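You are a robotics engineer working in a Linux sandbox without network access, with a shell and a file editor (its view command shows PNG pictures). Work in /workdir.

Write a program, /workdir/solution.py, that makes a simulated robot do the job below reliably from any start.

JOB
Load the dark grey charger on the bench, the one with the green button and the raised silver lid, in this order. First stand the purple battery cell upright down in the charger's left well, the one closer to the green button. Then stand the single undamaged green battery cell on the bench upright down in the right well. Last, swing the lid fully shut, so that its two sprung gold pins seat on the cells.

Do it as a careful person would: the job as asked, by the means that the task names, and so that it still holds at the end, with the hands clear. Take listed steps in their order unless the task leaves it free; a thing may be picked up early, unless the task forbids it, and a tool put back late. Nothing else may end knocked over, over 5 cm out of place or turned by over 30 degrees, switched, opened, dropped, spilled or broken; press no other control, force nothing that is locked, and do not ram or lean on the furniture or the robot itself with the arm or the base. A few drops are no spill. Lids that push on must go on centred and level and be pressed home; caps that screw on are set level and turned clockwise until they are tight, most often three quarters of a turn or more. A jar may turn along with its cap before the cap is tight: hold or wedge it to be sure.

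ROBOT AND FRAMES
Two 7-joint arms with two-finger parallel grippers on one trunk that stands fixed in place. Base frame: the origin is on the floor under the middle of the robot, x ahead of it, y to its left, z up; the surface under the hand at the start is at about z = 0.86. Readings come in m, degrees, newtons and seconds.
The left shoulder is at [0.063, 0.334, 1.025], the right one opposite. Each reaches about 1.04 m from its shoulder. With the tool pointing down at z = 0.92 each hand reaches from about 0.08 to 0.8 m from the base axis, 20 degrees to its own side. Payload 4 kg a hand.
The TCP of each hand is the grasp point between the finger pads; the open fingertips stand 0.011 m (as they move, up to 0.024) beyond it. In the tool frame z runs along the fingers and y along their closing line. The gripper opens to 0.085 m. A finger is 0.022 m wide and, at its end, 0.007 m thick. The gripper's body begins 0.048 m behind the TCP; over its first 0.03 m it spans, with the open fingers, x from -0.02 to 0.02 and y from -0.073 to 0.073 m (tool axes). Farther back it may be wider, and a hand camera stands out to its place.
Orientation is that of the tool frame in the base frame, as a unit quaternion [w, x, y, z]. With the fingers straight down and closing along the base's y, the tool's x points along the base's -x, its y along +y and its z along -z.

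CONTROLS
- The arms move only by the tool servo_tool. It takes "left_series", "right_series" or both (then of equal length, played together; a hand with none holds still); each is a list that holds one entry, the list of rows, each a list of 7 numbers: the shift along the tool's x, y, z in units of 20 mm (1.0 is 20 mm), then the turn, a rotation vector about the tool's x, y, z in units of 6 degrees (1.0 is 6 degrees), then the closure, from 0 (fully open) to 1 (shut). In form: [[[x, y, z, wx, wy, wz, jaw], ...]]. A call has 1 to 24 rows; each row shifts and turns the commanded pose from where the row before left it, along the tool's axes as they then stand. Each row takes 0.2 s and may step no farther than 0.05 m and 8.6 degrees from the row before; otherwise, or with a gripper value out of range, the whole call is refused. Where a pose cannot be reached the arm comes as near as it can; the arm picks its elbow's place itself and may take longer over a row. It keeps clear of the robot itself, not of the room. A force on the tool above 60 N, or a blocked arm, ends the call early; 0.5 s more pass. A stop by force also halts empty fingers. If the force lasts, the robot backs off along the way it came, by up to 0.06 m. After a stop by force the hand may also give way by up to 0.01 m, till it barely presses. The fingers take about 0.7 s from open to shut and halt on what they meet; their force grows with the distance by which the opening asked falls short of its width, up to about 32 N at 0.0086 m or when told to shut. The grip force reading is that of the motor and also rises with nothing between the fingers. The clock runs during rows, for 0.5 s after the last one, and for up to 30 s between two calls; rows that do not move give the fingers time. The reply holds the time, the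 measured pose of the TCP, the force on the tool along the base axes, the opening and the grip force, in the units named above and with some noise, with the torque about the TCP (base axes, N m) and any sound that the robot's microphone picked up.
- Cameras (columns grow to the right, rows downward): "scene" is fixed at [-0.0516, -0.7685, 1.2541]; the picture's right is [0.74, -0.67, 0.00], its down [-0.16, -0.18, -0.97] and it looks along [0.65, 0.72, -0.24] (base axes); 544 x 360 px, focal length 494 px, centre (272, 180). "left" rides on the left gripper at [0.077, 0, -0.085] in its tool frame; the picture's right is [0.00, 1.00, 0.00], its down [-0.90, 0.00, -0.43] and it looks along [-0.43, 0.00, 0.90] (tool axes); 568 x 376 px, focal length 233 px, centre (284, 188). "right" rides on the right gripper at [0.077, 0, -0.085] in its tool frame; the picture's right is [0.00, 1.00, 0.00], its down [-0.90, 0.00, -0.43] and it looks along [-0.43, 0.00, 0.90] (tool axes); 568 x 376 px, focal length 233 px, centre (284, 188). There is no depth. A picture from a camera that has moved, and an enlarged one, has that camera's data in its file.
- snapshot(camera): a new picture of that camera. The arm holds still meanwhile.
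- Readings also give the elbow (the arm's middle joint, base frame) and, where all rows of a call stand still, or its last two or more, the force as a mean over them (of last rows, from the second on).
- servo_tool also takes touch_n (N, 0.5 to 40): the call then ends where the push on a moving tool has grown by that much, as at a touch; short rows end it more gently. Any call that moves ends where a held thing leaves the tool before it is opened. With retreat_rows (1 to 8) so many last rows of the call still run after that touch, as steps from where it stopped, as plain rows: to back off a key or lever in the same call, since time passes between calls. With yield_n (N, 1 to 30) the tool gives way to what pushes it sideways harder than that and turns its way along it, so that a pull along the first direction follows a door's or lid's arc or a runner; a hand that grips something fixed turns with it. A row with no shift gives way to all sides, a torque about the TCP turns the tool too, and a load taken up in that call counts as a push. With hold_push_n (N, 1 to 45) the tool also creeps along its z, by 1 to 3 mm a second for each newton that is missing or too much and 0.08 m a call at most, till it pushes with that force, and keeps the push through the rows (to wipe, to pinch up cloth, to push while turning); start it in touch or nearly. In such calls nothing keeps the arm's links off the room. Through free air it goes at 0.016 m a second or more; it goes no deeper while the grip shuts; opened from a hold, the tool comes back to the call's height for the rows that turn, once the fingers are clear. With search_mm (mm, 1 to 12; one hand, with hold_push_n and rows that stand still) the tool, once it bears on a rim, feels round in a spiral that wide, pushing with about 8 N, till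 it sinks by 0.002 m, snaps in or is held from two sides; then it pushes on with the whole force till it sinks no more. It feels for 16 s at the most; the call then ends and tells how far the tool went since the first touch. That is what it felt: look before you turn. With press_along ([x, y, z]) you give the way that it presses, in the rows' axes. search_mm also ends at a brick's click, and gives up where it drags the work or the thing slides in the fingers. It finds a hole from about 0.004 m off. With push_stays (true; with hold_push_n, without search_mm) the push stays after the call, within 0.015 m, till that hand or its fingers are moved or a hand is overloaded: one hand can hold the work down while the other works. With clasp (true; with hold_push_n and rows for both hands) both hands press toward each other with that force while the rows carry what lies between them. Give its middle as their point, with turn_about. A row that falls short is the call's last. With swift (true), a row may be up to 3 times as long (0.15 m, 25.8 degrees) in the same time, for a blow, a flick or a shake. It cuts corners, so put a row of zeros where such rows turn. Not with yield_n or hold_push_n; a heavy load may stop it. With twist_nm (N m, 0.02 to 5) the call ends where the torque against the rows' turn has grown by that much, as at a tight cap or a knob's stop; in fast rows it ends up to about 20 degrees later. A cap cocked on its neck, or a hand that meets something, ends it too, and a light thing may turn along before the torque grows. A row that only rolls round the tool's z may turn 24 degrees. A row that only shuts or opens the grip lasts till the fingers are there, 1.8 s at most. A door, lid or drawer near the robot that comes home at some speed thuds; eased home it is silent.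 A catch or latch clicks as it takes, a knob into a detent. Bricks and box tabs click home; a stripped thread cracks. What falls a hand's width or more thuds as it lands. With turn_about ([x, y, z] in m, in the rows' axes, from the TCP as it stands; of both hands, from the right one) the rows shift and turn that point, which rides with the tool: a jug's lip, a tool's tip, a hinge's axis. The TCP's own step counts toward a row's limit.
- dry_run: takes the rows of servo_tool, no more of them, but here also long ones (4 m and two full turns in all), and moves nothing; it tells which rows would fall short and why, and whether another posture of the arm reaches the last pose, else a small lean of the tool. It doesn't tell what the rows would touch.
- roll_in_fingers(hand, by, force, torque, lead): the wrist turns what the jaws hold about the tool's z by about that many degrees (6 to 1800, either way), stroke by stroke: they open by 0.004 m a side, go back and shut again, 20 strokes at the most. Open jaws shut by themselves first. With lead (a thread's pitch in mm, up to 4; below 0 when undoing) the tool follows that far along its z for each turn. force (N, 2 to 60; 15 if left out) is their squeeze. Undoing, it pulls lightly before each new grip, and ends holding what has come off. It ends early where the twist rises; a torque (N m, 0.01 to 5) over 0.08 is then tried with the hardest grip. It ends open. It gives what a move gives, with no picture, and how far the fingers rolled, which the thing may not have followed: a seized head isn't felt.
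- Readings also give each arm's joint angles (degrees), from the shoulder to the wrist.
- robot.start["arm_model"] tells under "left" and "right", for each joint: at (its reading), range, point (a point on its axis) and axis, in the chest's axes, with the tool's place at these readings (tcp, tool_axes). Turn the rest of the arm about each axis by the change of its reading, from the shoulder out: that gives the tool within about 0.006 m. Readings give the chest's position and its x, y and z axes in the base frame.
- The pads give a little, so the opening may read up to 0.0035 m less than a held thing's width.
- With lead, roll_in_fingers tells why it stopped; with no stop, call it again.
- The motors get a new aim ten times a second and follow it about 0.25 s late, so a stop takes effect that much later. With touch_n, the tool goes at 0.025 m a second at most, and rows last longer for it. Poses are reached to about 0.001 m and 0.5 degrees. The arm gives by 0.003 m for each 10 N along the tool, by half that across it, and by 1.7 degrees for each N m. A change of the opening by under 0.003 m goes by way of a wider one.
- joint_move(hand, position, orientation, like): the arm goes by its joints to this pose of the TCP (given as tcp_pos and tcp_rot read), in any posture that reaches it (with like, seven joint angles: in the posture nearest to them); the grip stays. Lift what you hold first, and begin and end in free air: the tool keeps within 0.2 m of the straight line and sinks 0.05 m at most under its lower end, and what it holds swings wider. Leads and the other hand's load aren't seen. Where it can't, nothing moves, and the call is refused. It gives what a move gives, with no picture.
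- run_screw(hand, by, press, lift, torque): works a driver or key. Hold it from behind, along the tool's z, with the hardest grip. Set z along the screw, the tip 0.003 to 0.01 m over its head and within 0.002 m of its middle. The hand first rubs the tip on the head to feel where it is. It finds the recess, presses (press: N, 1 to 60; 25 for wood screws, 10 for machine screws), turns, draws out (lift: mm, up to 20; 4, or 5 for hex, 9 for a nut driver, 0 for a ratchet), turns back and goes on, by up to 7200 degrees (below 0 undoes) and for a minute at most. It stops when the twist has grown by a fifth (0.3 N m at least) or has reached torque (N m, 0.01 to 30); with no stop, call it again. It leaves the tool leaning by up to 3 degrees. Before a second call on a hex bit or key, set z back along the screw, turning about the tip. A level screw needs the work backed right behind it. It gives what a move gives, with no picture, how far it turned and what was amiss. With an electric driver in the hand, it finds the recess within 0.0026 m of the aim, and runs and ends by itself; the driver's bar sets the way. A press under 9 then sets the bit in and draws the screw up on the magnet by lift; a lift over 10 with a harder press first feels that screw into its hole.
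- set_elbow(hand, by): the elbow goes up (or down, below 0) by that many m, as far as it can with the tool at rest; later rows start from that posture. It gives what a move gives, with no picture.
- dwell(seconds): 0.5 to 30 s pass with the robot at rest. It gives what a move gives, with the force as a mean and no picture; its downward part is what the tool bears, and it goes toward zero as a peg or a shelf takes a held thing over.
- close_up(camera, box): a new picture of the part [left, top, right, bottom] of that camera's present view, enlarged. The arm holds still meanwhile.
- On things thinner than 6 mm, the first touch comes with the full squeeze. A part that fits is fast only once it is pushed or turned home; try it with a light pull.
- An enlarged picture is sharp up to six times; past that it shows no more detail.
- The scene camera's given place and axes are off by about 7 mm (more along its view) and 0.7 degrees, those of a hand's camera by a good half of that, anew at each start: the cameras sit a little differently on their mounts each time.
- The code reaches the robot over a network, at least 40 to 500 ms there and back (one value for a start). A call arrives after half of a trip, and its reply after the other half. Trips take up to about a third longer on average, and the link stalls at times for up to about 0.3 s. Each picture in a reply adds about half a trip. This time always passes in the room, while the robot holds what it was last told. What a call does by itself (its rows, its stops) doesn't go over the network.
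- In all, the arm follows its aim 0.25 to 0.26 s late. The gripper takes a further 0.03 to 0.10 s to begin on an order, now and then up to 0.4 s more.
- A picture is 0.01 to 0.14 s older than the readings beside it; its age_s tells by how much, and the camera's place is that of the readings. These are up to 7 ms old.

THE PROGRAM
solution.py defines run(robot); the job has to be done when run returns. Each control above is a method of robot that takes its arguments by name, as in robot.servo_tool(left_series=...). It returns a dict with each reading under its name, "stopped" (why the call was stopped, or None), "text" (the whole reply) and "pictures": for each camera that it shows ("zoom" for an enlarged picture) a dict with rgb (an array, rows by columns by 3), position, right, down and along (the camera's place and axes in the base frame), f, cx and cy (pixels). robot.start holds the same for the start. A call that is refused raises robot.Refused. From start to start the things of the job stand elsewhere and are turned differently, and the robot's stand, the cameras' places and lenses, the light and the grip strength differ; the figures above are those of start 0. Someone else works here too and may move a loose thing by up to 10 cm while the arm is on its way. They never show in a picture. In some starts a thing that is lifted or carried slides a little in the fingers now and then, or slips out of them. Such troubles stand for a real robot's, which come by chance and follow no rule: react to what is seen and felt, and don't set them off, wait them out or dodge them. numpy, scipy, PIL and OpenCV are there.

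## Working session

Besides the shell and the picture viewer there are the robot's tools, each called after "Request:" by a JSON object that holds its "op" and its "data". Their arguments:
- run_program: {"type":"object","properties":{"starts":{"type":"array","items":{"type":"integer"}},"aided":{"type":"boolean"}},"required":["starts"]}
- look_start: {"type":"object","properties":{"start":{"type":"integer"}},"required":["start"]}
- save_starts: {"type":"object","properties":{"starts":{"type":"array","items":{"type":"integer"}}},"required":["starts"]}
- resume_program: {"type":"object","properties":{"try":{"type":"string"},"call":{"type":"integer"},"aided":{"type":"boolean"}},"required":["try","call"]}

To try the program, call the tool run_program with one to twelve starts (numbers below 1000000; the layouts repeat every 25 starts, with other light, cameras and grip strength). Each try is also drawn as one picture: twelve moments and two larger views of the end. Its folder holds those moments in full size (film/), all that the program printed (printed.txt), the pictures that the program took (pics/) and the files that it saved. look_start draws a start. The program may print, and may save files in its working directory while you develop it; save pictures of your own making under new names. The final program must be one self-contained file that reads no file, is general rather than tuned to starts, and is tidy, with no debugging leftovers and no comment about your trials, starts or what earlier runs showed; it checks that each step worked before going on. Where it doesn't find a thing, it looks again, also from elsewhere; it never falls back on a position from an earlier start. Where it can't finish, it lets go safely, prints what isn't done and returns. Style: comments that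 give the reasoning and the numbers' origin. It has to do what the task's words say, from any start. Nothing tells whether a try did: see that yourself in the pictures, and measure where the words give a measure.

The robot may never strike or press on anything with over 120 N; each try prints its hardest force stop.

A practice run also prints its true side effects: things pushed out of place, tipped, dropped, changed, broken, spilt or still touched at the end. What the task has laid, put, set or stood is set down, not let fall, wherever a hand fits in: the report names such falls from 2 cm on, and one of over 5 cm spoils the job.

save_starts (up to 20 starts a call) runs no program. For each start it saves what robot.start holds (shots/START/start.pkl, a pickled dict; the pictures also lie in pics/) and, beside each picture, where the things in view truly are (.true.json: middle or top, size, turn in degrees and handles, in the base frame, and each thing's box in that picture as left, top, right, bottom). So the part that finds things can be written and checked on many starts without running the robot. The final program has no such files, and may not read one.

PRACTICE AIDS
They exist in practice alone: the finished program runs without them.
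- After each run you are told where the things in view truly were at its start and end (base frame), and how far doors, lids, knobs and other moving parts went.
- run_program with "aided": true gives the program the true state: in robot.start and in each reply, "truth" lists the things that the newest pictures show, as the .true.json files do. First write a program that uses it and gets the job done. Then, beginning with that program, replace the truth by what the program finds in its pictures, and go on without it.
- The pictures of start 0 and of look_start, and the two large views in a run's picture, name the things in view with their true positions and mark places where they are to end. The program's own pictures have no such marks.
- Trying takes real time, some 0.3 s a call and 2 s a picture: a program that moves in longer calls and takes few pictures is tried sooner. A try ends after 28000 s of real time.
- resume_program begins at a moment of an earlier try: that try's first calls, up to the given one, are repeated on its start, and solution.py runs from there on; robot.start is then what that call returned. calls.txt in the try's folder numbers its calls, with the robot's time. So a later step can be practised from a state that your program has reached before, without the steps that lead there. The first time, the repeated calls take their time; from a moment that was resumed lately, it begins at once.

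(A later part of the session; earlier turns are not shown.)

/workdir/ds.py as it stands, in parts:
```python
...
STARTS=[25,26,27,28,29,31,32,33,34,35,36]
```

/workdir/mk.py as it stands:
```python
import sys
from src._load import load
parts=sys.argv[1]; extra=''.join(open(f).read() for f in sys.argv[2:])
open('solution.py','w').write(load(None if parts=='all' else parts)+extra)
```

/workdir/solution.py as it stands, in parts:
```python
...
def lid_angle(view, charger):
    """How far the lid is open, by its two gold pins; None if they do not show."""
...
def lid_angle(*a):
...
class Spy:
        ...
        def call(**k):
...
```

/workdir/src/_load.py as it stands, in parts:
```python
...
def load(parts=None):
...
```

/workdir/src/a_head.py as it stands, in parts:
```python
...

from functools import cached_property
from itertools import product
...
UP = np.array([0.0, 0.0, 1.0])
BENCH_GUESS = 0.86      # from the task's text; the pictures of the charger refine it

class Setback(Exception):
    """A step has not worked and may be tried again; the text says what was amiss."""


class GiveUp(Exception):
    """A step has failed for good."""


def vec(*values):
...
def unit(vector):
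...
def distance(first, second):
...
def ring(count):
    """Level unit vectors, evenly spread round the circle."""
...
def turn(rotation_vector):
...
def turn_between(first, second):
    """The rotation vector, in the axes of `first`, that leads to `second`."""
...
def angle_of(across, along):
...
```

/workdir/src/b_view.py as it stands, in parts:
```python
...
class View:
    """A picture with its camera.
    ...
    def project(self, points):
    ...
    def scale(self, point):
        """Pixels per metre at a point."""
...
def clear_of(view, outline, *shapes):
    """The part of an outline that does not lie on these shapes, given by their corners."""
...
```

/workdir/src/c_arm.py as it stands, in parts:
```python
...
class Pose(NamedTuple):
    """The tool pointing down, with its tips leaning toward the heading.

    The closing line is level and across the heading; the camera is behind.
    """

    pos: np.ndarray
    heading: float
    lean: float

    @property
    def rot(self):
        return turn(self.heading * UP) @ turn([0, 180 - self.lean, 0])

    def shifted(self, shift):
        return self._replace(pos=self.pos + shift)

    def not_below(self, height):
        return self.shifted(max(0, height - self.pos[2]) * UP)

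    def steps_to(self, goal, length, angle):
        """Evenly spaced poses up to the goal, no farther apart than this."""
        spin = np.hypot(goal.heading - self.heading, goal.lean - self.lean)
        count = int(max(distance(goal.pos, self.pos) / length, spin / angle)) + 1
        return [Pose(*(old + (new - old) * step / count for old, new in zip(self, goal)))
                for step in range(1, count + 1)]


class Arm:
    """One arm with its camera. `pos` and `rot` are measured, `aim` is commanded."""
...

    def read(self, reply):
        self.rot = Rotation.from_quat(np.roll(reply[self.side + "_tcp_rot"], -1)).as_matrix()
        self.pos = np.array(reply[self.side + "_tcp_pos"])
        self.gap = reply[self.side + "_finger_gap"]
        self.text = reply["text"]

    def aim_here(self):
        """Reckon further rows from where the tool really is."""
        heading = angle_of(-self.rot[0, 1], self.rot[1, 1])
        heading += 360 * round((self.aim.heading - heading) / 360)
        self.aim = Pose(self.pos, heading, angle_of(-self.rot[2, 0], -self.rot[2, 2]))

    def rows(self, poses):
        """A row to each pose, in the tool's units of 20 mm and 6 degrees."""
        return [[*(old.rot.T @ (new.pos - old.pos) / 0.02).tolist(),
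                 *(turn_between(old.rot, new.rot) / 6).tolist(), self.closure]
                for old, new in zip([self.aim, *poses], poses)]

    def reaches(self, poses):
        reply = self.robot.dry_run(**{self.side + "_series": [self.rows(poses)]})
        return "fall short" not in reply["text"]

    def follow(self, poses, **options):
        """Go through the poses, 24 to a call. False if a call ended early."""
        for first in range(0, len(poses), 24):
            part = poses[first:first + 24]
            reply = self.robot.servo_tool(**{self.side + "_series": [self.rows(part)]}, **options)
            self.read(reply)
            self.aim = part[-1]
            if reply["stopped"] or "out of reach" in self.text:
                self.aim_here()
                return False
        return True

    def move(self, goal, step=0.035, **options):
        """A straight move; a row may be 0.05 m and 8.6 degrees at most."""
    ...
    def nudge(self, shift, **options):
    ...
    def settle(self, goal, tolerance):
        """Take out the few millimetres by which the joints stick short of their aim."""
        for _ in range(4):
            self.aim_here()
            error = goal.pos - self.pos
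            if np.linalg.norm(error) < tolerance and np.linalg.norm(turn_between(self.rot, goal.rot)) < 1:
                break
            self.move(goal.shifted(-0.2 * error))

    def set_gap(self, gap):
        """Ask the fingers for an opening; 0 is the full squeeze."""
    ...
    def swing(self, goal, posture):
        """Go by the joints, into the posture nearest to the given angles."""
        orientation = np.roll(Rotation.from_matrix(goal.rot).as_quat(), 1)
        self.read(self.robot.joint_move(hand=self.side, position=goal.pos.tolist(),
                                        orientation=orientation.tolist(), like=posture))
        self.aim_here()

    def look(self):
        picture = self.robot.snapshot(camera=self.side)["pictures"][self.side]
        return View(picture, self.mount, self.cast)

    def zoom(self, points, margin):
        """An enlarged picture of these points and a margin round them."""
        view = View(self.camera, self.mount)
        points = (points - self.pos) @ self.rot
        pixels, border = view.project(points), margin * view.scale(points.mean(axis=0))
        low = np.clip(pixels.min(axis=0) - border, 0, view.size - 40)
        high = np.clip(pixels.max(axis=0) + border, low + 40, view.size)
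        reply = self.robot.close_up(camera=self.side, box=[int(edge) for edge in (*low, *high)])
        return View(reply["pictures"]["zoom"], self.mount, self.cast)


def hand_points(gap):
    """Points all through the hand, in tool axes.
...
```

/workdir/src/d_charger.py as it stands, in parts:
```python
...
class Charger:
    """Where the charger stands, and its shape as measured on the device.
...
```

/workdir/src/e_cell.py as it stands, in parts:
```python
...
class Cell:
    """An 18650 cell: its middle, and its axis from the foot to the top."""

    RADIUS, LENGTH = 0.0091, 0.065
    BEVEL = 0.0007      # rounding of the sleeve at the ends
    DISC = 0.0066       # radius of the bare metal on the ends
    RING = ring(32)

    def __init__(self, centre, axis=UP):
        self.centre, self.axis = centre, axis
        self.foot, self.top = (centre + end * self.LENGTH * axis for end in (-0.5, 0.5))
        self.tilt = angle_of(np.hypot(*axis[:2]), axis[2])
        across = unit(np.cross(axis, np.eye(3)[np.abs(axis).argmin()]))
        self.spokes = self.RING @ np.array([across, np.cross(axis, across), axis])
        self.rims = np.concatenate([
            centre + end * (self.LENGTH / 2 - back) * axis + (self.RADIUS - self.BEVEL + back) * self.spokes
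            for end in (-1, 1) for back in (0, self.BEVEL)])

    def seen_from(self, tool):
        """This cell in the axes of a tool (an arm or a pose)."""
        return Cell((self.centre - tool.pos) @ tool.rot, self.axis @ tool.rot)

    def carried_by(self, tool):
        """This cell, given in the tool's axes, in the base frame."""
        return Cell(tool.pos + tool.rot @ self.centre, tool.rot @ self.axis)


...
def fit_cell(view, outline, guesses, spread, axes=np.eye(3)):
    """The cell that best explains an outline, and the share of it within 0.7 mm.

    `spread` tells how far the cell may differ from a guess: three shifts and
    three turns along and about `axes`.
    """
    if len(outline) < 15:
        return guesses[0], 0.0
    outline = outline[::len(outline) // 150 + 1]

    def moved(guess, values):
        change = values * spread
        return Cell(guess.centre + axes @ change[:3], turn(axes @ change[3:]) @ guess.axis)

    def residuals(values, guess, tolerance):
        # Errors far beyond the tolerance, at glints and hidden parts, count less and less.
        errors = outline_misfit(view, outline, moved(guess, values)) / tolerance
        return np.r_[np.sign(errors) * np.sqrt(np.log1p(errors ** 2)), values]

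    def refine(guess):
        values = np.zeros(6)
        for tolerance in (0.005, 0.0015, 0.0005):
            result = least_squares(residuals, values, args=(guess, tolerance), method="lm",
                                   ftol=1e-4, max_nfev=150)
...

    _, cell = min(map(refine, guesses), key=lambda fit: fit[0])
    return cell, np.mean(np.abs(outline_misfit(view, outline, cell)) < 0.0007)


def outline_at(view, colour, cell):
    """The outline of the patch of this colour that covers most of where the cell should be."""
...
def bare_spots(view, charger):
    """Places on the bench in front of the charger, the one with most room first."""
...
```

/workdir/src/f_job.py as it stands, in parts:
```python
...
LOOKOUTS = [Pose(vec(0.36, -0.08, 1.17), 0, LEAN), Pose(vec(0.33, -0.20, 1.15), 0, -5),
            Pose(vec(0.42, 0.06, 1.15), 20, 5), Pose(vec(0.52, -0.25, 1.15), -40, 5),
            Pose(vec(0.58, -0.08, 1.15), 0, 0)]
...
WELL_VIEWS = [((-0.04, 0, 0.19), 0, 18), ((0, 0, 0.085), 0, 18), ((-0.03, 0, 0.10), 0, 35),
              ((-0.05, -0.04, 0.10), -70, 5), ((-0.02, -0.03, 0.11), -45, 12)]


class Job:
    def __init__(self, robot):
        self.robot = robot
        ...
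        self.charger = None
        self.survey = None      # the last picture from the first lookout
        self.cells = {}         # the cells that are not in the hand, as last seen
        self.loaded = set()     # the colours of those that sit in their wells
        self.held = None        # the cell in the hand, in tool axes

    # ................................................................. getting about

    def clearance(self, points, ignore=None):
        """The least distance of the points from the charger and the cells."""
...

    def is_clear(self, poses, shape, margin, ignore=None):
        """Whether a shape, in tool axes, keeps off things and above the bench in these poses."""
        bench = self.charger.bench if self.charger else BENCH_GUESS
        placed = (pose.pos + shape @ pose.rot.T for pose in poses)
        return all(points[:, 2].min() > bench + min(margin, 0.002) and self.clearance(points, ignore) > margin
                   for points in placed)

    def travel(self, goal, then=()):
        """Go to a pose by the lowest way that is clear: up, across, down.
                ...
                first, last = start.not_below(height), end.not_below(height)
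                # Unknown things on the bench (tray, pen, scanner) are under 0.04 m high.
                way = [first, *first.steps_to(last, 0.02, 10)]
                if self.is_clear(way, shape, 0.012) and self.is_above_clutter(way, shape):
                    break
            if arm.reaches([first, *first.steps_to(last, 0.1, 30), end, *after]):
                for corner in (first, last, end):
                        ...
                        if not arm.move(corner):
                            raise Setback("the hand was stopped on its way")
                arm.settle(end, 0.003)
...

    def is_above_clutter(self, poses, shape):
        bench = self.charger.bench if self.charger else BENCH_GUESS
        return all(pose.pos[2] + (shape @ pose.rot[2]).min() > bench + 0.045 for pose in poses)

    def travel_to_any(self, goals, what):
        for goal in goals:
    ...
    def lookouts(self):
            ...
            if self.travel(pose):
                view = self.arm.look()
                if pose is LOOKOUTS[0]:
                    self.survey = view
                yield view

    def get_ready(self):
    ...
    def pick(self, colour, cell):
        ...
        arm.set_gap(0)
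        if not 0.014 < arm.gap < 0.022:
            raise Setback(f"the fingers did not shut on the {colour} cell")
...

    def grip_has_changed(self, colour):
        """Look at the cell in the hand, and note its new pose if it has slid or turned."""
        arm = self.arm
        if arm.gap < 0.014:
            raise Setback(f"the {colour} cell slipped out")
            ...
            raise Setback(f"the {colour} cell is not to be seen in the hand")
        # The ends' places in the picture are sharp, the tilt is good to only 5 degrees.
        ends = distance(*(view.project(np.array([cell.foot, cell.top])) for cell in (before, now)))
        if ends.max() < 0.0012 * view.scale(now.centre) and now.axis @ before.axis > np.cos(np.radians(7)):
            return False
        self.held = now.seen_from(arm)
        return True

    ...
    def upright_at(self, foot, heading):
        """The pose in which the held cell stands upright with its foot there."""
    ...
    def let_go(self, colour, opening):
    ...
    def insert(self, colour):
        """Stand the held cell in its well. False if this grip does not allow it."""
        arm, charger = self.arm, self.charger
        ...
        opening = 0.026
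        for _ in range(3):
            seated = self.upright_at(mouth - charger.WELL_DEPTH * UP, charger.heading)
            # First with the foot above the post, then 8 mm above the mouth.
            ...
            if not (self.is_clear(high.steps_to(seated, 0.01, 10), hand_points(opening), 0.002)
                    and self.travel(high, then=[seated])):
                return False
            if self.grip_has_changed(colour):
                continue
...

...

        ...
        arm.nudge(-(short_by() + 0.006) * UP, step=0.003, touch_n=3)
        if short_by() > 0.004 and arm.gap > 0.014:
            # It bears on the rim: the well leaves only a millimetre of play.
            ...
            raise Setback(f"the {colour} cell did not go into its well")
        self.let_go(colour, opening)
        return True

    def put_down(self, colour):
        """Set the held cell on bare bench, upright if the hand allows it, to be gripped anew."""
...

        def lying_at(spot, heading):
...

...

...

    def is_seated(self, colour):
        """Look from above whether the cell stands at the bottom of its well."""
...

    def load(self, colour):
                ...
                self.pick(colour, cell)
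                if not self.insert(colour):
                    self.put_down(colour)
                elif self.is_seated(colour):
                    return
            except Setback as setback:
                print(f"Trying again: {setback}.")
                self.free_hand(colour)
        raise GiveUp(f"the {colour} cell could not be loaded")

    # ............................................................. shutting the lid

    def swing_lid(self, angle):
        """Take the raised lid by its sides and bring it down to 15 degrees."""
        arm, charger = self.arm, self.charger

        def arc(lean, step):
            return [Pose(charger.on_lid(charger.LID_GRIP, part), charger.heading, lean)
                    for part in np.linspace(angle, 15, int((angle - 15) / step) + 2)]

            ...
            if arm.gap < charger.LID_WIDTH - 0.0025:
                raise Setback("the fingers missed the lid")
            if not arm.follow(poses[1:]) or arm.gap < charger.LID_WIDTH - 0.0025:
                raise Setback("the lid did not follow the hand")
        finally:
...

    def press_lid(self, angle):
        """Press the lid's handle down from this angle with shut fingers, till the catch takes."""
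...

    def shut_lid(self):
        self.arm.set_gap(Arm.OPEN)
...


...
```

```bash
cd /workdir && cat ds.py t_held.py src/_load.py; python3 - <<'E'
import pickle
d=pickle.load(open('runs/012_start27/explore.pkl','rb'))
print(type(d),len(d))
for x in d: print(x[0] if not isinstance(x,dict) else list(x)[:6], end=' ; ')
E
```

```text
import pickle,glob,numpy as np
def load(s):
    return pickle.load(open(f'runs/012_start{s}/explore.pkl','rb'))
STARTS=[25,26,27,28,29,31,32,33,34,35,36]
from ds import *
from viz import *
from src._load import load as L
import time,sys
exec(L('abcde'))
np.set_printoptions(precision=1,suppress=True,linewidth=160)
Cell.RADIUS,Cell.BEVEL=float(sys.argv[1]),float(sys.argv[2])
cal=pickle.load(open('cal.pkl','rb'));it=[];E=[];E0=[]
def off_pads(v,ol,pos,rot):
    keep=np.ones(len(ol),bool)
    for side in (-1,1):
        pad=np.array(list(product((-0.011,0.011),(side*0.0085,side*0.012),(-0.03,0.024))))
        keep&=hull_distance(v.project(pos+pad@rot.T),ol)>0.0005*v.scale(pos)
    return ol[keep]
for s in STARTS:
    d=load(s); o,h,m,cast=cal[s]; ch=Charger(o,h); k=-1; line=''
    for tag,p,pos,rot,tr in d[8:]:
        if tag=='s':
            k+=1; col=['purple','green'][k]
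            if line and (len(sys.argv)>3 or s==26): print(line)
            line=f'{s} {col[0]}'
        t=[t for t in tr if t['name'].startswith(col)]
        v=View(p,m,cast)
        if not t or not v.outlines(col): continue
        t=t[0]; c=np.array(t['centre']); ol=v.outlines(col)[0]
        if tag!='above_z': ol=off_pads(v,ol,pos,rot)
        if len(ol)<20: continue
        if tag in('above_z','closed'):
            g=v.on_level(ol.mean(0),ch.bench+0.03); g[2]=ch.bench+0.0325
            cell,sh=fit_cell([(v,ol)],[Cell(g)],vec(.05,.05,1e-5,.01,.01,.01))
            ref=(rot.T@(cell.centre-pos),rot.T@cell.axis); E0.append(np.r_[(cell.centre-c)[:2]*1000-(o-np.round(o/0.005)*0.005)[:2]*1000,sh])
        if tag in('closed','lift','over','mouth'):
            g=[Cell(pos+rot@ref[0],rot@turn([0,np.radians(a),0])@ref[1]) for a in (0,-35,35)]
            cell,sh=fit_cell([(v,ol)],g,vec(.006,.0005,.006,.5,25,.5),rot)
            tl=np.degrees(np.arctan2(cell.axis[0],cell.axis[2]))
            line+=f' |{(cell.centre-c)*1000} {tl:.1f}/{t["tilt"]} {sh:.2f}'
            if t['tilt']==0 and abs(tl)<15: E.append(np.r_[(cell.foot-c+0.0325*UP)*1000,tl])
            if (s,k) in((25,1),(26,1),(29,0),(27,1)): it.append((f'{s} {tag}',overlay(v,ol,cell)))
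    if len(sys.argv)>3 or s==26: print(line)
    line=''
print(np.mean(E,0),np.std(E,0),np.abs(E).max(0))
print(np.mean(E0,0),np.std(E0,0),np.abs(E0).max(0),np.min(E0,0))
strip(it,'pics/m.png',420)
import glob,os
def load(parts=None):
    src=''
    for f in sorted(glob.glob(os.path.dirname(__file__)+'/[a-z]_*.py')):
        if parts is None or os.path.basename(f)[0] in parts: src+=open(f).read().rstrip('\n')+'\n'
    return src
<class 'list'> 28
survey ; near ; wells0 ; wells1 ; wells2 ; wells3 ; wells4 ; wells5 ; s ; above ; above_z ; at_z ; closed ; lift ; over ; mouth ; in ; up ; s ; above ; above_z ; at_z ; closed ; lift ; over ; mouth ; in ; up ; 
```

```bash
cd /workdir && cat > t_held2.py <<'E'
from ds import *
from viz import *
from src._load import load as L
import time,sys
exec(L('abcde'))
np.set_printoptions(precision=2,suppress=True,linewidth=200)
cal=pickle.load(open('cal.pkl','rb'))
class T: pass
rows=[]
for s in STARTS:
    d=load(s); o,h,m,cast=cal[s]; m=np.r_[m[:3],np.degrees(m[3:])] if np.abs(m[3:]).max()<0.03 else m; ch=Charger(o,h); k=-1
    for tag,p,pos,rot,tr in d[8:]:
        if tag=='s': k+=1; col=['purple','green'][k]
        t=[t for t in tr if t['name'].startswith(col)]
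        if not t: continue
        t=t[0]; c=np.array(t['centre']); v=View(p,m,cast); arm=T(); arm.pos,arm.rot=pos,rot
        if tag=='at_z':
            g=Cell(vec(*c[:2],ch.bench+0.0325)); cell,sh=fit_cell(v,outline_at(v,col,g),[g],vec(.01,.01,0,0,0,10))
            seen=cell.seen_from(arm); held=Cell(seen.centre*[1,0,1],unit(seen.axis*[1,0,1])); y0=seen.centre[1]
        if tag in('closed','lift','over','mouth'):
            before=held.carried_by(arm)
            pads=[arm.pos + np.array(list(product((-0.011, 0.011), (0.0085 * side, 0.012 * side), (-0.03, 0.024))))@ arm.rot.T for side in (-1, 1)]
            ol=clear_of(v,outline_at(v,col,before),*pads)
            if len(ol)<20: continue
            guesses=[Cell(before.centre, turn(angle * arm.rot[:, 1]) @ before.axis) for angle in (0, -35, 35)]
            now,sh=fit_cell(v,ol,guesses,vec(0.006, 0.0005, 0.006, 0.5, 25, 0.5), arm.rot)
            rr=lambda c:np.array([v.project(c.rims[:64])[:,1].min()/v.scale(c.foot),v.project(c.rims[64:])[:,1].max()/v.scale(c.top)])
            dd=(v.project(np.array([now.foot,now.top]))-v.project(np.array([before.foot,before.top])))/np.array([[v.scale(before.foot)],[v.scale(before.top)]])*1000
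            px=lambda c:np.array([v.project(c.rims[:64])[:,1].min(),v.project(c.rims[64:])[:,1].max()])
            sil=(px(now)-px(before))/[v.scale(before.foot),v.scale(before.top)]*1000
            ns=now.seen_from(arm)
            _,sh0=fit_cell(v,ol,[before],vec(0,0.0005,0,0.5,0,0.5),arm.rot)
            print(s,col[0],f'{tag:6s}','sh %.2f ref %.2f'%(sh,sh0),'foot',dd[0],'top',dd[1],'sil',sil,'dtilt %.1f'%angle_of(np.cross(held.axis,ns.axis)[1],held.axis@ns.axis),'| true err',((before.centre-c)*1000).round(1),t['tilt'])
E
python3 t_held2.py
```

```text
25 p closed sh 1.00 ref 0.86 foot [-0.14 -0.58] top [-0.17 -0.93] sil [-0.35 -1.16] dtilt 1.3 | true err [-0.1  0.1 -0.1] 0
25 p lift   sh 1.00 ref 1.00 foot [0.15 0.35] top [ 0.06 -0.29] sil [ 0.43 -0.32] dtilt -0.0 | true err [-0.4 -0.   0.7] 0
25 p over   sh 0.98 ref 0.84 foot [-0.48 -0.88] top [-0.08 -0.84] sil [-0.78 -0.96] dtilt 0.8 | true err [ 0.  -0.1  0.2] 0
25 p mouth  sh 1.00 ref 1.00 foot [-0.03  0.01] top [-0.02 -0.48] sil [-0.41  0.08] dtilt -2.6 | true err [ 0.2 -0.4 -0.3] 0
25 g closed sh 0.90 ref 0.82 foot [ 0.8  -0.74] top [ 0.12 -0.79] sil [-0.49 -1.08] dtilt 1.6 | true err [ 0.7 -0.1 -0.2] 0
25 g lift   sh 0.98 ref 0.90 foot [-0.01 -1.09] top [ 0.01 -0.34] sil [-0.64 -0.93] dtilt 3.4 | true err [1.2 0.1 0.2] 0
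25 g over   sh 0.95 ref 0.77 foot [ 0.22 -1.24] top [-0.04  0.18] sil [-1.09 -0.14] dtilt 2.1 | true err [ 1.2  0.5 -0.2] 0
25 g mouth  sh 1.00 ref 0.78 foot [ 0.01 -1.02] top [-0.4  -0.88] sil [-1.09 -0.82] dtilt -0.0 | true err [ 1.  -0.1  0.7] 0
26 p closed sh 0.94 ref 0.90 foot [ 0.27 -0.75] top [ 0.22 -0.29] sil [-0.31 -0.82] dtilt 3.0 | true err [-0.7  0.4  2.4] 0
26 p lift   sh 0.96 ref 0.91 foot [ 0.1  -0.68] top [ 0.11 -1.41] sil [-0.63 -1.39] dtilt -0.1 | true err [-0.6 -0.2  1.6] 0
26 p over   sh 0.90 ref 0.86 foot [-0.45 -0.39] top [-0.43  0.26] sil [-0.27  0.05] dtilt 1.2 | true err [-1.1  0.7  1.8] 0
26 p mouth  sh 0.97 ref 0.97 foot [ 0.3  -0.06] top [ 0.14 -0.46] sil [-0.26 -0.19] dtilt -1.3 | true err [-0.7  0.2  1.2] 0
26 g closed sh 1.00 ref 0.99 foot [0.74 0.29] top [0.33 0.02] sil [ 0.5  -0.19] dtilt 1.0 | true err [-0.5 -0.2  0.2] 0
26 g lift   sh 1.00 ref 1.00 foot [0.57 0.62] top [0.47 0.09] sil [0.43 0.37] dtilt -1.6 | true err [-0.4 -0.5  1. ] 0
26 g over   sh 1.00 ref 0.39 foot [ -0.41 -13.93] top [0.7  1.84] sil [-9.48  0.35] dtilt 41.4 | true err [2.6 0.2 0.1] 41
26 g mouth  sh 1.00 ref 0.34 foot [  0.3  -14.56] top [0.98 1.24] sil [-10.19  -0.29] dtilt 41.2 | true err [ 3.3 -0.6  0.3] 41
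27 p closed sh 0.98 ref 0.98 foot [1.09 0.04] top [ 0.71 -0.5 ] sil [ 0.12 -0.54] dtilt 0.1 | true err [ 0.3 -0.3  0.6] 0
27 p lift   sh 1.00 ref 0.84 foot [ 0.45 -0.34] top [ 0.29 -0.75] sil [-0.36 -0.69] dtilt -0.3 | true err [0.6 0.9 1.3] 0
27 p over   sh 0.99 ref 0.95 foot [ 0.7  -0.46] top [ 0.5  -0.57] sil [-0.81 -0.13] dtilt -1.9 | true err [0.7 0.3 0.8] 0
27 p mouth  sh 1.00 ref 1.00 foot [0.93 0.29] top [ 0.99 -1.05] sil [-0.18 -0.33] dtilt -3.5 | true err [ 0.2 -0.3  1.3] 0
27 g closed sh 0.98 ref 0.97 foot [ 0.9  -0.18] top [ 0.66 -0.44] sil [ 0.09 -0.73] dtilt 1.4 | true err [0.7 0.6 0.3] 0
27 g lift   sh 0.99 ref 0.99 foot [ 1.06 -0.04] top [ 1.01 -0.36] sil [ 0.32 -0.75] dtilt 1.8 | true err [1.  0.2 1.1] 0
27 g over   sh 0.97 ref 0.97 foot [ 0.84 -0.32] top [ 0.74 -0.12] sil [-0.58  0.18] dtilt -1.2 | true err [0.6 0.5 0.3] 0
27 g mouth  sh 1.00 ref 1.00 foot [ 0.88 -0.44] top [0.85 0.04] sil [-0.4  -0.07] dtilt 0.7 | true err [0.7 0.4 0.1] 0
28 p closed sh 1.00 ref 0.99 foot [ 0.44 -0.52] top [0.62 0.26] sil [-0.28 -0.08] dtilt 1.9 | true err [0.1 0.1 0.5] 0
28 p lift   sh 1.00 ref 1.00 foot [1.27 0.21] top [1.59 0.05] sil [ 0.29 -0.04] dtilt 0.3 | true err [-0.8 -0.8  0.7] 0
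28 p over   sh 1.00 ref 0.77 foot [ 0.23 -0.82] top [ 0.5  -1.66] sil [-1.14 -1.21] dtilt -2.1 | true err [ 0.4 -0.4  1.9] 0
28 p mouth  sh 1.00 ref 1.00 foot [-0.06 -0.17] top [ 0.25 -0.42] sil [-0.37 -0.15] dtilt -1.2 | true err [0.  0.4 1.3] 0
28 g closed sh 1.00 ref 0.99 foot [ 0.34 -0.41] top [ 0.11 -0.37] sil [-0.23 -0.58] dtilt 1.1 | true err [0.5 0.4 0.2] 0
28 g lift   sh 0.99 ref 0.99 foot [0.3  0.22] top [ 0.23 -0.06] sil [ 0.27 -0.09] dtilt 0.0 | true err [0.3 0.4 1. ] 0
28 g over   sh 1.00 ref 0.75 foot [ 0.22 -1.34] top [ 0.15 -1.38] sil [-1.31 -1.41] dtilt 0.5 | true err [0.3 0.5 2. ] 0
28 g mouth  sh 1.00 ref 1.00 foot [ 0.33 -0.41] top [ 0.47 -0.49] sil [-0.58 -0.29] dtilt -0.9 | true err [0.2 0.3 0.8] 0
29 p closed sh 1.00 ref 0.91 foot [ 0.88 -0.25] top [ 0.45 -0.78] sil [-0.18 -0.81] dtilt 0.1 | true err [ 0.   0.5 -0.4] 0
29 p lift   sh 0.99 ref 0.91 foot [ 1.02 -0.04] top [ 0.64 -0.77] sil [ 0.01 -0.76] dtilt -0.2 | true err [-0.4 -0.5 -0.3] 0
29 p over   sh 1.00 ref 0.91 foot [ 0.25 -0.38] top [-0.01 -0.36] sil [-0.7   0.03] dtilt -1.7 | true err [-0.4  0.5 -0.5] 0
29 p mouth  sh 1.00 ref 1.00 foot [0.91 0.39] top [ 0.67 -1.16] sil [-0.19 -0.29] dtilt -4.2 | true err [-0.1 -0.6 -0.4] 0
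29 g closed sh 0.97 ref 0.98 foot [ 0.98 -0.04] top [ 0.5  -0.22] sil [ 0.21 -0.5 ] dtilt 1.3 | true err [-0.3  0.5 -0.5] 0
29 g lift   sh 0.97 ref 0.93 foot [0.9  0.16] top [0.62 0.14] sil [ 0.45 -0.18] dtilt 1.5 | true err [-0.5  0.   0.2] 0
29 g over   sh 0.92 ref 0.93 foot [ 0.66 -0.68] top [0.43 0.63] sil [-0.74  0.57] dtilt 0.7 | true err [ 0.2 -0.1  0.1] 0
29 g mouth  sh 1.00 ref 1.00 foot [ 0.57 -0.28] top [ 0.49 -0.11] sil [-0.23 -0.18] dtilt 0.5 | true err [ 0.   0.3 -0.6] 0
31 p closed sh 1.00 ref 0.95 foot [-1.04 -1.18] top [-0.63 -0.41] sil [-0.84 -0.89] dtilt 2.8 | true err [1.  0.2 2.4] 0
31 p lift   sh 0.97 ref 0.93 foot [-0.76 -1.16] top [-0.64  0.21] sil [-0.71 -0.44] dtilt 3.8 | true err [ 1.1 -0.4  2.5] 0
31 p over   sh 0.97 ref 0.83 foot [-1.08 -0.75] top [-0.89 -0.08] sil [-1.18  0.37] dtilt -1.7 | true err [0.9 0.  1.8] 0
31 p mouth  sh 1.00 ref 0.83 foot [-1.26 -0.73] top [-1.18 -1.86] sil [-1.26 -1.08] dtilt -3.5 | true err [0.2 0.4 1.8] 0
31 g closed sh 1.00 ref 1.00 foot [-1.19  0.14] top [-0.94 -0.1 ] sil [ 0.36 -0.32] dtilt 1.0 | true err [0.1 0.1 0.8] 0
31 g lift   sh 1.00 ref 1.00 foot [-1.22  0.08] top [-1.04 -0.11] sil [ 0.28 -0.33] dtilt 1.0 | true err [-0.3 -0.2  1.6] 0
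31 g over   sh 1.00 ref 1.00 foot [-0.98 -0.41] top [-0.82 -0.24] sil [-0.49 -0.16] dtilt -0.2 | true err [ 0.4 -0.3  2.1] 0
31 g mouth  sh 1.00 ref 1.00 foot [-0.93 -0.24] top [-0.95 -0.04] sil [-0.14 -0.18] dtilt 0.7 | true err [0.5 0.2 1.4] 0
32 p closed sh 0.88 ref 0.86 foot [ 0.32 -0.12] top [ 0.32 -0.52] sil [ 0.18 -0.83] dtilt 1.4 | true err [ 0.3 -0.6 -0.3] 0
32 p lift   sh 0.90 ref 0.80 foot [ 0.25 -0.74] top [ 0.89 -0.14] sil [-0.14 -0.86] dtilt 3.9 | true err [0.7 0.2 0.7] 0
32 p over   sh 0.87 ref 0.78 foot [-0.04 -0.88] top [0.37 0.27] sil [-0.53 -0.24] dtilt 3.0 | true err [ 0.5 -0.1 -0.1] 0
32 p mouth  sh 0.87 ref 0.88 foot [-0.01  0.34] top [ 0.52 -0.38] sil [ 0.14 -0.09] dtilt -1.6 | true err [ 0.4 -0.6 -0.2] 0
32 g closed sh 0.93 ref 0.80 foot [0.51 0.62] top [0.04 0.03] sil [ 0.99 -0.32] dtilt 1.5 | true err [-0.7  0.4 -0.2] 0
32 g lift   sh 0.97 ref 0.91 foot [0.84 0.48] top [ 0.3 -0.1] sil [ 0.84 -0.46] dtilt 1.5 | true err [-0.5 -0.5  0.5] 0
32 g over   sh 0.99 ref 0.93 foot [-0.11  0.27] top [-0.03 -0.24] sil [ 0.2  -0.11] dtilt -0.8 | true err [-0.9  0.5  1.1] 0
32 g mouth  sh 1.00 ref 0.99 foot [0.38 0.61] top [0.11 0.43] sil [0.71 0.34] dtilt 0.3 | true err [-0.8  0.1 -0.2] 0
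33 p closed sh 1.00 ref 1.00 foot [-0.06 -0.89] top [-0.07  0.15] sil [-0.51 -0.38] dtilt 3.0 | true err [ 0.8 -0.3  1.4] 0
33 p lift   sh 0.95 ref 0.60 foot [ 0.13 -1.96] top [ 0.02 -1.17] sil [-1.7  -1.55] dtilt 2.5 | true err [ 1.2 -0.6  2.5] 0
33 p over   sh 0.95 ref 0.80 foot [-0.6  -1.17] top [-0.4  -0.17] sil [-1.07 -0.38] dtilt 1.5 | true err [1.1 0.2 1.1] 0
33 p mouth  sh 1.00 ref 0.60 foot [-0.22 -1.7 ] top [-0.2  -2.21] sil [-1.95 -1.87] dtilt -1.3 | true err [ 1.2 -0.3  2.4] 0
33 g closed sh 1.00 ref 0.99 foot [-0.15 -0.32] top [ 0.12 -0.5 ] sil [-0.17 -0.65] dtilt 0.8 | true err [ 0.3  0.1 -0. ] 1
34 p closed sh 0.99 ref 0.74 foot [ 0.67 -1.25] top [ 0.3  -1.42] sil [-1.2  -1.47] dtilt 0.5 | true err [ 1.6 -0.4  1.4] 0
34 p lift   sh 1.00 ref 0.74 foot [ 0.19 -1.09] top [-0.03 -1.54] sil [-1.06 -1.53] dtilt 0.1 | true err [ 1.4 -0.2  0.9] 0
34 p over   sh 1.00 ref 0.76 foot [-0.02 -1.03] top [-0.3  -0.85] sil [-1.39 -0.45] dtilt -1.6 | true err [1.3 0.  0.7] 1
34 p mouth  sh 0.97 ref 0.80 foot [ 0.48 -0.74] top [ 0.49 -0.94] sil [-1.22 -0.34] dtilt -2.6 | true err [ 1.8 -0.4  0.7] 0
34 g closed sh 0.98 ref 0.97 foot [0.22 0.01] top [0.1  0.19] sil [ 0.32 -0.17] dtilt 1.8 | true err [ 0.6  0.2 -0.4] 0
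34 g lift   sh 0.98 ref 0.97 foot [ 0.35 -0.08] top [0.03 0.38] sil [-0.07  0.33] dtilt 0.4 | true err [0.4 0.1 0.4] 0
34 g over   sh 0.99 ref 0.94 foot [ 0.01 -0.31] top [-0.05  0.12] sil [-0.27  0.03] dtilt 0.6 | true err [ 0.9  0.  -0.3] 0
34 g mouth  sh 1.00 ref 0.94 foot [ 0.   -0.14] top [-0.08  0.46] sil [-0.01  0.25] dtilt 1.2 | true err [ 0.6 -0.3  0.2] 0
35 p closed sh 0.98 ref 0.99 foot [0.33 0.06] top [ 0.03 -0.43] sil [ 0.22 -0.57] dtilt 0.7 | true err [-1.3  0.2  0.6] 0
35 p lift   sh 0.86 ref 0.00 foot [  3.4  -12.38] top [ -0.79 -30.04] sil [-27.96 -25.3 ] dtilt 120.1 | true err [ -6.1   0.3 115.9] 2
35 p over   sh 0.51 ref 0.00 foot [  3.47 -29.23] top [ -0.16 -21.66] sil [-29.69 -19.5 ] dtilt 90.4 | true err [ -4.9  -0.6 117.3] 0
36 p closed sh 1.00 ref 0.83 foot [-0.24 -0.8 ] top [ 0.01 -1.06] sil [-0.63 -1.23] dtilt 1.0 | true err [0.9 0.1 0.5] 0
36 p lift   sh 1.00 ref 1.00 foot [-0.22 -1.03] top [0.19 0.07] sil [-0.51 -0.65] dtilt 4.1 | true err [0.5 0.6 1.5] 0
36 p over   sh 1.00 ref 0.86 foot [-1.34 -0.8 ] top [-0.85 -0.87] sil [-0.71 -0.98] dtilt 0.7 | true err [0.7 1.1 1.2] 0
36 p mouth  sh 1.00 ref 0.96 foot [-0.1  -0.64] top [ 0.32 -0.75] sil [-0.81 -0.55] dtilt -0.8 | true err [0.7 0.1 0.8] 0
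36 g closed sh 0.89 ref 0.89 foot [-0.18 -0.82] top [-0.01 -0.19] sil [-0.46 -0.68] dtilt 2.8 | true err [0.4 0.  0.4] 0
36 g lift   sh 0.95 ref 0.95 foot [-0.27 -0.7 ] top [ 0.24 -0.35] sil [-0.41 -0.72] dtilt 2.1 | true err [1.  0.3 1. ] 0
36 g over   sh 1.00 ref 0.96 foot [ 0.11 -0.52] top [-0.06 -0.46] sil [-0.52 -0.47] dtilt 0.2 | true err [0.4 0.1 0.5] 0
36 g mouth  sh 0.98 ref 0.98 foot [-0.03 -0.36] top [-0.13 -0.08] sil [-0.27 -0.22] dtilt 0.8 | true err [0.9 0.  0.2] 0
```

```bash
cd /workdir && cp -r src src_v2 && python3 - <<'E'
import re
def sub(path,old,new,count=1):
    s=open(path).read(); assert s.count(old)>=1,(path,old); open(path,'w').write(s.replace(old,new,count))
c='src/c_arm.py'
sub(c,'''    The closing line is level and across the heading; the camera is behind.
    """

    pos: np.ndarray
    heading: float
    lean: float

    @property
    def rot(self):
        return turn(self.heading * UP) @ turn([0, 180 - self.lean, 0])
''','''    The camera is behind. The closing line is across the heading, and level
    but for `roll`, which only measured poses have.
    """

    pos: np.ndarray
    heading: float
    lean: float
    roll: float = 0.0

    @property
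    def rot(self):
        return turn(self.heading * UP) @ turn([self.roll, 0, 0]) @ turn([0, 180 - self.lean, 0])
''')
sub(c,'''        spin = np.hypot(goal.heading - self.heading, goal.lean - self.lean)
''','''        spin = distance(vec(*goal[1:]), vec(*self[1:]))
''')
sub(c,'''        self.aim = Pose(self.pos, heading, angle_of(-self.rot[2, 0], -self.rot[2, 2]))
''','''        self.aim = Pose(self.pos, heading, angle_of(-self.rot[2, 0], -self.rot[2, 2]),
                        np.degrees(np.arcsin(self.rot[2, 1])))
''')
sub(c,'''    def read(self, reply):
''','''    def call(self, control, **arguments):
        try:
            return getattr(self.robot, control)(**arguments)
        except self.robot.Refused as refusal:
            raise Setback(f"{control} was refused ({refusal})") from refusal

    def read(self, reply):
''')
sub(c,'''        self.text = reply["text"]
''','')
sub(c,'''self.robot.dry_run(**{self.side + "_series": [self.rows(poses)]})''','''self.call("dry_run", **self.series(poses))''')
sub(c,'''self.robot.servo_tool(**{self.side + "_series": [self.rows(part)]}, **options)''','''self.call("servo_tool", **self.series(part), **options)''')
sub(c,'''"out of reach" in self.text''','''"out of reach" in reply["text"]''')
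sub(c,'''    def rows(self, poses):
        """A row to each pose, in the tool's units of 20 mm and 6 degrees."""
        return [[*(old.rot.T @ (new.pos - old.pos) / 0.02).tolist(),
                 *(turn_between(old.rot, new.rot) / 6).tolist(), self.closure]
                for old, new in zip([self.aim, *poses], poses)]
''','''    def series(self, poses):
        """A row to each pose, in the tool's units of 20 mm and 6 degrees."""
        rows = [[*(old.rot.T @ (new.pos - old.pos) / 0.02).tolist(),
                 *(turn_between(old.rot, new.rot) / 6).tolist(), self.closure]
                for old, new in zip([self.aim, *poses], poses)]
        return {self.side + "_series": [rows]}
''')
sub(c,'''        self.read(self.robot.joint_move(hand=self.side, position=goal.pos.tolist(),
                                        orientation=orientation.tolist(), like=posture))
        self.aim_here()
''','''        try:
            self.read(self.call("joint_move", hand=self.side, position=goal.pos.tolist(),
                                orientation=orientation.tolist(), like=posture))
        except Setback:
            # The posture only gives the joints more room; the pose is what matters.
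            self.move(goal)
        self.aim_here()
''')
sub(c,'self.robot.snapshot(camera=self.side)','self.call("snapshot", camera=self.side)')
sub(c,'self.robot.close_up(camera=self.side,','self.call("close_up", camera=self.side,')
e='src/e_cell.py'
sub(e,'''and the share of it within 0.7 mm.''','''and the share of the outline that fits it.''')
sub(e,'''    outline = outline[::len(outline) // 150 + 1]
''','''    outline = outline[::len(outline) // 150 + 1]
    # An edge is good to about a pixel, and to 0.5 mm at best.
    grain = max(0.0005, 0.9 / view.scale(guesses[0].centre))
''')
sub(e,'(0.005, 0.0015, 0.0005)','(0.005, 0.0015 + grain / 2, grain)')
sub(e,'cell)) < 0.0007)','cell)) < 1.4 * grain)')
E
python3 - <<'E'
import re
p='/workdir/src/f_job.py'
def sub(old,new,count=1):
    s=open(p).read(); assert s.count(old)>=1,old; open(p,'w').write(s.replace(old,new,count))
sub('''        self.survey = None      # the last picture from the first lookout
''','''        self.survey = None      # the last picture of the bench from a lookout
''')
sub('''        self.held = None        # the cell in the hand, in tool axes
''','''        self.held = None        # the cell in the hand, in tool axes
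        self.lid = "raised"     # then "lowered", then "shut"
''')
sub('''    def is_clear(self, poses, shape, margin, ignore=None):
        """Whether a shape, in tool axes, keeps off things and above the bench in these poses."""
        bench = self.charger.bench if self.charger else BENCH_GUESS
        placed = (pose.pos + shape @ pose.rot.T for pose in poses)
        return all(points[:, 2].min() > bench + min(margin, 0.002) and self.clearance(points, ignore) > margin
                   for points in placed)
''','''    def is_clear(self, poses, shape, margin, height=0.001, ignore=None):
        """Whether a shape, in tool axes, stays this far off things and above the bench."""
        floor = height + (self.charger.bench if self.charger else BENCH_GUESS)
        placed = (pose.pos + shape @ pose.rot.T for pose in poses)
        return all(points[:, 2].min() > floor and self.clearance(points, ignore) > margin
                   for points in placed)
''')
sub('''                # Unknown things on the bench (tray, pen, scanner) are under 0.04 m high.
                way = [first, *first.steps_to(last, 0.02, 10)]
                if self.is_clear(way, shape, 0.012) and self.is_above_clutter(way, shape):
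                    break
''','''                # Across it goes higher than a standing cell, the tallest loose thing here.
                if self.is_clear([first, *first.steps_to(last, 0.02, 10)], shape, 0.012, Cell.LENGTH + 0.01):
                    break
''')
sub('''    def is_above_clutter(self, poses, shape):
        bench = self.charger.bench if self.charger else BENCH_GUESS
        return all(pose.pos[2] + (shape @ pose.rot[2]).min() > bench + 0.045 for pose in poses)

''','')
sub('''                view = self.arm.look()
                if pose is LOOKOUTS[0]:
                    self.survey = view
                yield view
''','''                self.survey = self.arm.look()
                yield self.survey
''')
sub('''        # The ends' places in the picture are sharp, the tilt is good to only 5 degrees.
        ends = distance(*(view.project(np.array([cell.foot, cell.top])) for cell in (before, now)))
        if ends.max() < 0.0012 * view.scale(now.centre) and now.axis @ before.axis > np.cos(np.radians(7)):
            return False
''','''        # The pose known from the bench is the better one. This fit is good to 2 mm
        # across the line of sight and to 5 degrees, so only more than that counts.
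        ends = distance(*(view.project(np.array([cell.foot, cell.top])) for cell in (before, now)))
        if ends.max() < 0.0025 * view.scale(now.centre) and now.axis @ before.axis > np.cos(np.radians(8)):
            return False
''')
sub('''        for _ in range(3):
            seated = self.upright_at''','''        for _ in range(4):
            seated = self.upright_at''')
s=open(p).read()
i=s.index('    def put_down(self, colour):'); j=s.index('    def is_seated(self, colour):')
s=s[:i]+'''    def lying_at(self, spot, heading):
        """The pose in which the held cell lies there, or as near above as the fingers allow."""
        lean = self.upright_at(spot, heading).lean
        pose = Pose(spot + Cell.RADIUS * UP, heading, lean - np.copysign(90, lean))
        pose = pose.shifted(-pose.rot @ self.held.centre)
        return pose.not_below(spot[2] + 0.003 - (hand_points(0.04) @ pose.rot[2]).min())

    def go_above_bare_bench(self):
        """Hold the cell 0.055 m above a free place, upright if the hand allows it."""
        for pose_at, spot, heading in product((self.upright_at, self.lying_at),
                                              bare_spots(self.survey, self.charger), (0, -45, 45, -90)):
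            # Whichever way the tool leans, its tips point away from the robot.
            backward = pose_at(spot, heading).lean < -20
            pose = pose_at(spot, heading + 180 * backward)
            if (self.is_clear([pose], hand_points(0.04), 0.01)
                    and self.travel(pose.shifted(0.055 * UP), then=[pose.shifted(-0.01 * UP)])):
                return
        raise Setback("there is no room to set the cell down")

    def put_down(self, colour):
        """Set the held cell down on the bench, to be gripped anew."""
        arm = self.arm
        # If no better place can be had, it goes down right where it is, by touch.
        with suppress(Setback):
            for _ in range(3):
                self.go_above_bare_bench()
                if not self.grip_has_changed(colour):
                    break
        if arm.gap > Cell.GONE:
            lowest = self.held.carried_by(arm).rims[:, 2].min()
            arm.nudge((self.charger.bench - lowest - 0.015) * UP, step=0.004, touch_n=3)
            self.let_go(colour, 0.04)

    def free_hand(self, colour):
        """Set down what the hand still holds, and lift it clear."""
        arm = self.arm
        if self.held and arm.gap > Cell.GONE:
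            self.put_down(colour)
        if self.held:
            # It has slipped out. Till it is seen again, it is taken to stand where it fell.
            below = self.held.carried_by(arm).centre
            self.cells[colour] = Cell(vec(*below[:2], self.charger.bench + Cell.LENGTH / 2))
            self.held = None
        arm.set_gap(max(arm.gap + 0.008, 0.026))
        arm.move(arm.aim.not_below(self.charger.bench + 0.14), step=0.02)

'''+s[j:]
s=s.replace('0.014 < arm.gap','Cell.GONE < arm.gap').replace('arm.gap < 0.014','arm.gap < Cell.GONE').replace('arm.gap > 0.014','arm.gap > Cell.GONE')
s=s.replace('''                if not self.insert(colour):
                    self.put_down(colour)
                elif self.is_seated(colour):
                    return
            except Setback as setback:
                print(f"Trying again: {setback}.")
                self.free_hand(colour)
        raise GiveUp(f"the {colour} cell could not be loaded")
''','''                self.insert(colour)
                if self.is_seated(colour):
                    return
            except Setback as setback:
                print(f"Trying again: {setback}.")
                self.free_hand(colour)
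        raise GiveUp(f"the {colour} cell could not be loaded")

    def load_both(self):
        """Purple, then green; the lid may follow only when both are seen in their wells."""
        for _ in range(3):
            for colour in Charger.WELLS:
                if colour not in self.loaded:
                    self.load(colour)
            if all([self.is_seated(colour) for colour in Charger.WELLS]):
                return
        raise GiveUp("the cells do not stay in their wells")
''')
s=s.replace('''"""Stand the held cell in its well. False if this grip does not allow it."""''','''"""Stand the held cell in its well."""''')
s=s.replace('''                    and self.travel(high, then=[seated])):
                return False
''','''                    and self.travel(high, then=[seated])):
                raise Setback(f"the {colour} cell needs another grip")
''')
s=s.replace('''        else:
            return False

        def short_by''','''        else:
            raise Setback(f"the {colour} cell keeps moving in the fingers")

        def short_by''')
s=s.replace('''        self.let_go(colour, opening)
        return True
''','''        self.let_go(colour, opening)
''')
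i=s.index('    def shut_lid(self):')
s=s[:i]+'''    def find_lid(self):
        """How far the lid is open; None if its pins show from nowhere."""
        self.arm.set_gap(Arm.OPEN)
        for pose in LID_VIEWS:
            pose = self.charger.pose(*pose)
            # Straight up first: the lid may stand anywhere on its arc.
            self.arm.move(self.arm.aim.not_below(pose.pos[2]))
            angle = lid_angle(self.arm.look(), self.charger) if self.travel(pose) else None
            if angle is not None:
                return angle
        return None

    def shut_lid(self):
        angle = self.find_lid()
        if angle is not None:
            self.swing_lid(angle)
        elif self.lid == "raised":
            raise Setback("the lid is not to be seen")
        # Below some 55 degrees the pins face away from the camera.
        self.press_lid(60 if angle is None else 30)
        self.lid = "shut"

    def withdraw(self):
        with suppress(Setback):
            self.arm.move(self.arm.aim.not_below(LOOKOUTS[0].pos[2]))
            self.arm.set_gap(Arm.OPEN)
            self.travel(LOOKOUTS[0])

    def left_undone(self):
        cells = [f"the {colour} cell is not in its well" for colour in Charger.WELLS
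                 if colour not in self.loaded]
        return cells + ["the lid is not shut"] * (self.lid != "shut")


def insist(step):
    """Do a step, in up to three tries."""
    for _ in range(2):
        try:
            return step()
        except Setback as setback:
            print(f"Trying again: {setback}.")
    return step()


def run(robot):
    job = Job(robot)
    try:
        insist(job.get_ready)
        insist(job.find_charger)
        job.load_both()
        insist(job.shut_lid)
        print("Done: both cells are in their wells and the lid is latched.")
    except Setback as setback:
        print(f"Giving up, as {setback}. Not done: {'; '.join(job.left_undone())}.")
    job.withdraw()
'''
s=s.replace('raise GiveUp(','raise Setback(')
s=s.replace('''                raise Setback("the fingers missed the lid")
''','''                raise Setback("the fingers missed the lid")
            self.lid = "lowered"
''')
s=s.replace('''((-0.02, -0.03, 0.11), -45, 12)]
''','''((-0.02, -0.03, 0.11), -45, 12)]

# Poses in the charger's frame that show the underside of the raised lid.
LID_VIEWS = [((-0.04, 0, 0.19), 0, 18), ((-0.08, 0, 0.19), 0, 45), ((-0.06, -0.04, 0.20), 20, 30)]
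''')
open(p,'w').write(s)
p='/workdir/src/a_head.py'
sub('''class Setback(Exception):
    """A step has not worked and may be tried again; the text says what was amiss."""


class GiveUp(Exception):
    """A step has failed for good."""
''','''class Setback(Exception):
    """A step has not worked; the text says what was amiss."""
''')
sub('from functools import','from contextlib import suppress\nfrom functools import')
p='/workdir/src/e_cell.py'
sub('''    RING = ring(32)
''','''    GONE = 0.014        # on a cell the fingers read 18 mm; under this they are empty
    RING = ring(32)
''')
E
cd /workdir && python3 mk.py all && python3 -m pyflakes solution.py; python3 -c "import solution"
```

```text
python3.13: No module named pyflakes
```

```bash
cd /workdir && python3 mk.py all && python3 -c "import solution; print('ok')" && grep -n "GiveUp\|Cell.GONE\|def " src/f_job.py | head -80
```

```text
ok
26:    def __init__(self, robot):
38:    def clearance(self, points, ignore=None):
50:    def is_clear(self, poses, shape, margin, height=0.001, ignore=None):
57:    def travel(self, goal, then=()):
87:    def travel_to_any(self, goals, what):
93:    def lookouts(self):
101:    def get_ready(self):
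109:    def find_charger(self):
117:    def measure_charger(self):
144:    def patches(self, view, colour):
154:    def note_cells(self, view):
161:    def find_cell(self, colour):
172:    def inspect(self, colour, rough):
195:    def look_again(self, colour, cell, tolerance):
205:    def grips(self, cell):
224:    def go_above(self, colour, cell):
236:    def pick(self, colour, cell):
247:        if not Cell.GONE < arm.gap < 0.022:
253:    def grip_has_changed(self, colour):
256:        if arm.gap < Cell.GONE:
279:    def upright_at(self, foot, heading):
284:    def let_go(self, colour, opening):
289:    def insert(self, colour):
313:        def short_by():
318:        if short_by() > 0.004 and arm.gap > Cell.GONE:
327:    def lying_at(self, spot, heading):
334:    def go_above_bare_bench(self):
346:    def put_down(self, colour):
355:        if arm.gap > Cell.GONE:
360:    def free_hand(self, colour):
363:        if self.held and arm.gap > Cell.GONE:
373:    def is_seated(self, colour):
390:    def load(self, colour):
406:    def load_both(self):
418:    def swing_lid(self, angle):
422:        def arc(lean, step):
450:    def press_lid(self, angle):
454:        def on_handle(angle):
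472:    def find_lid(self):
484:    def shut_lid(self):
494:    def withdraw(self):
500:    def left_undone(self):
506:def insist(step):
516:def run(robot):
```

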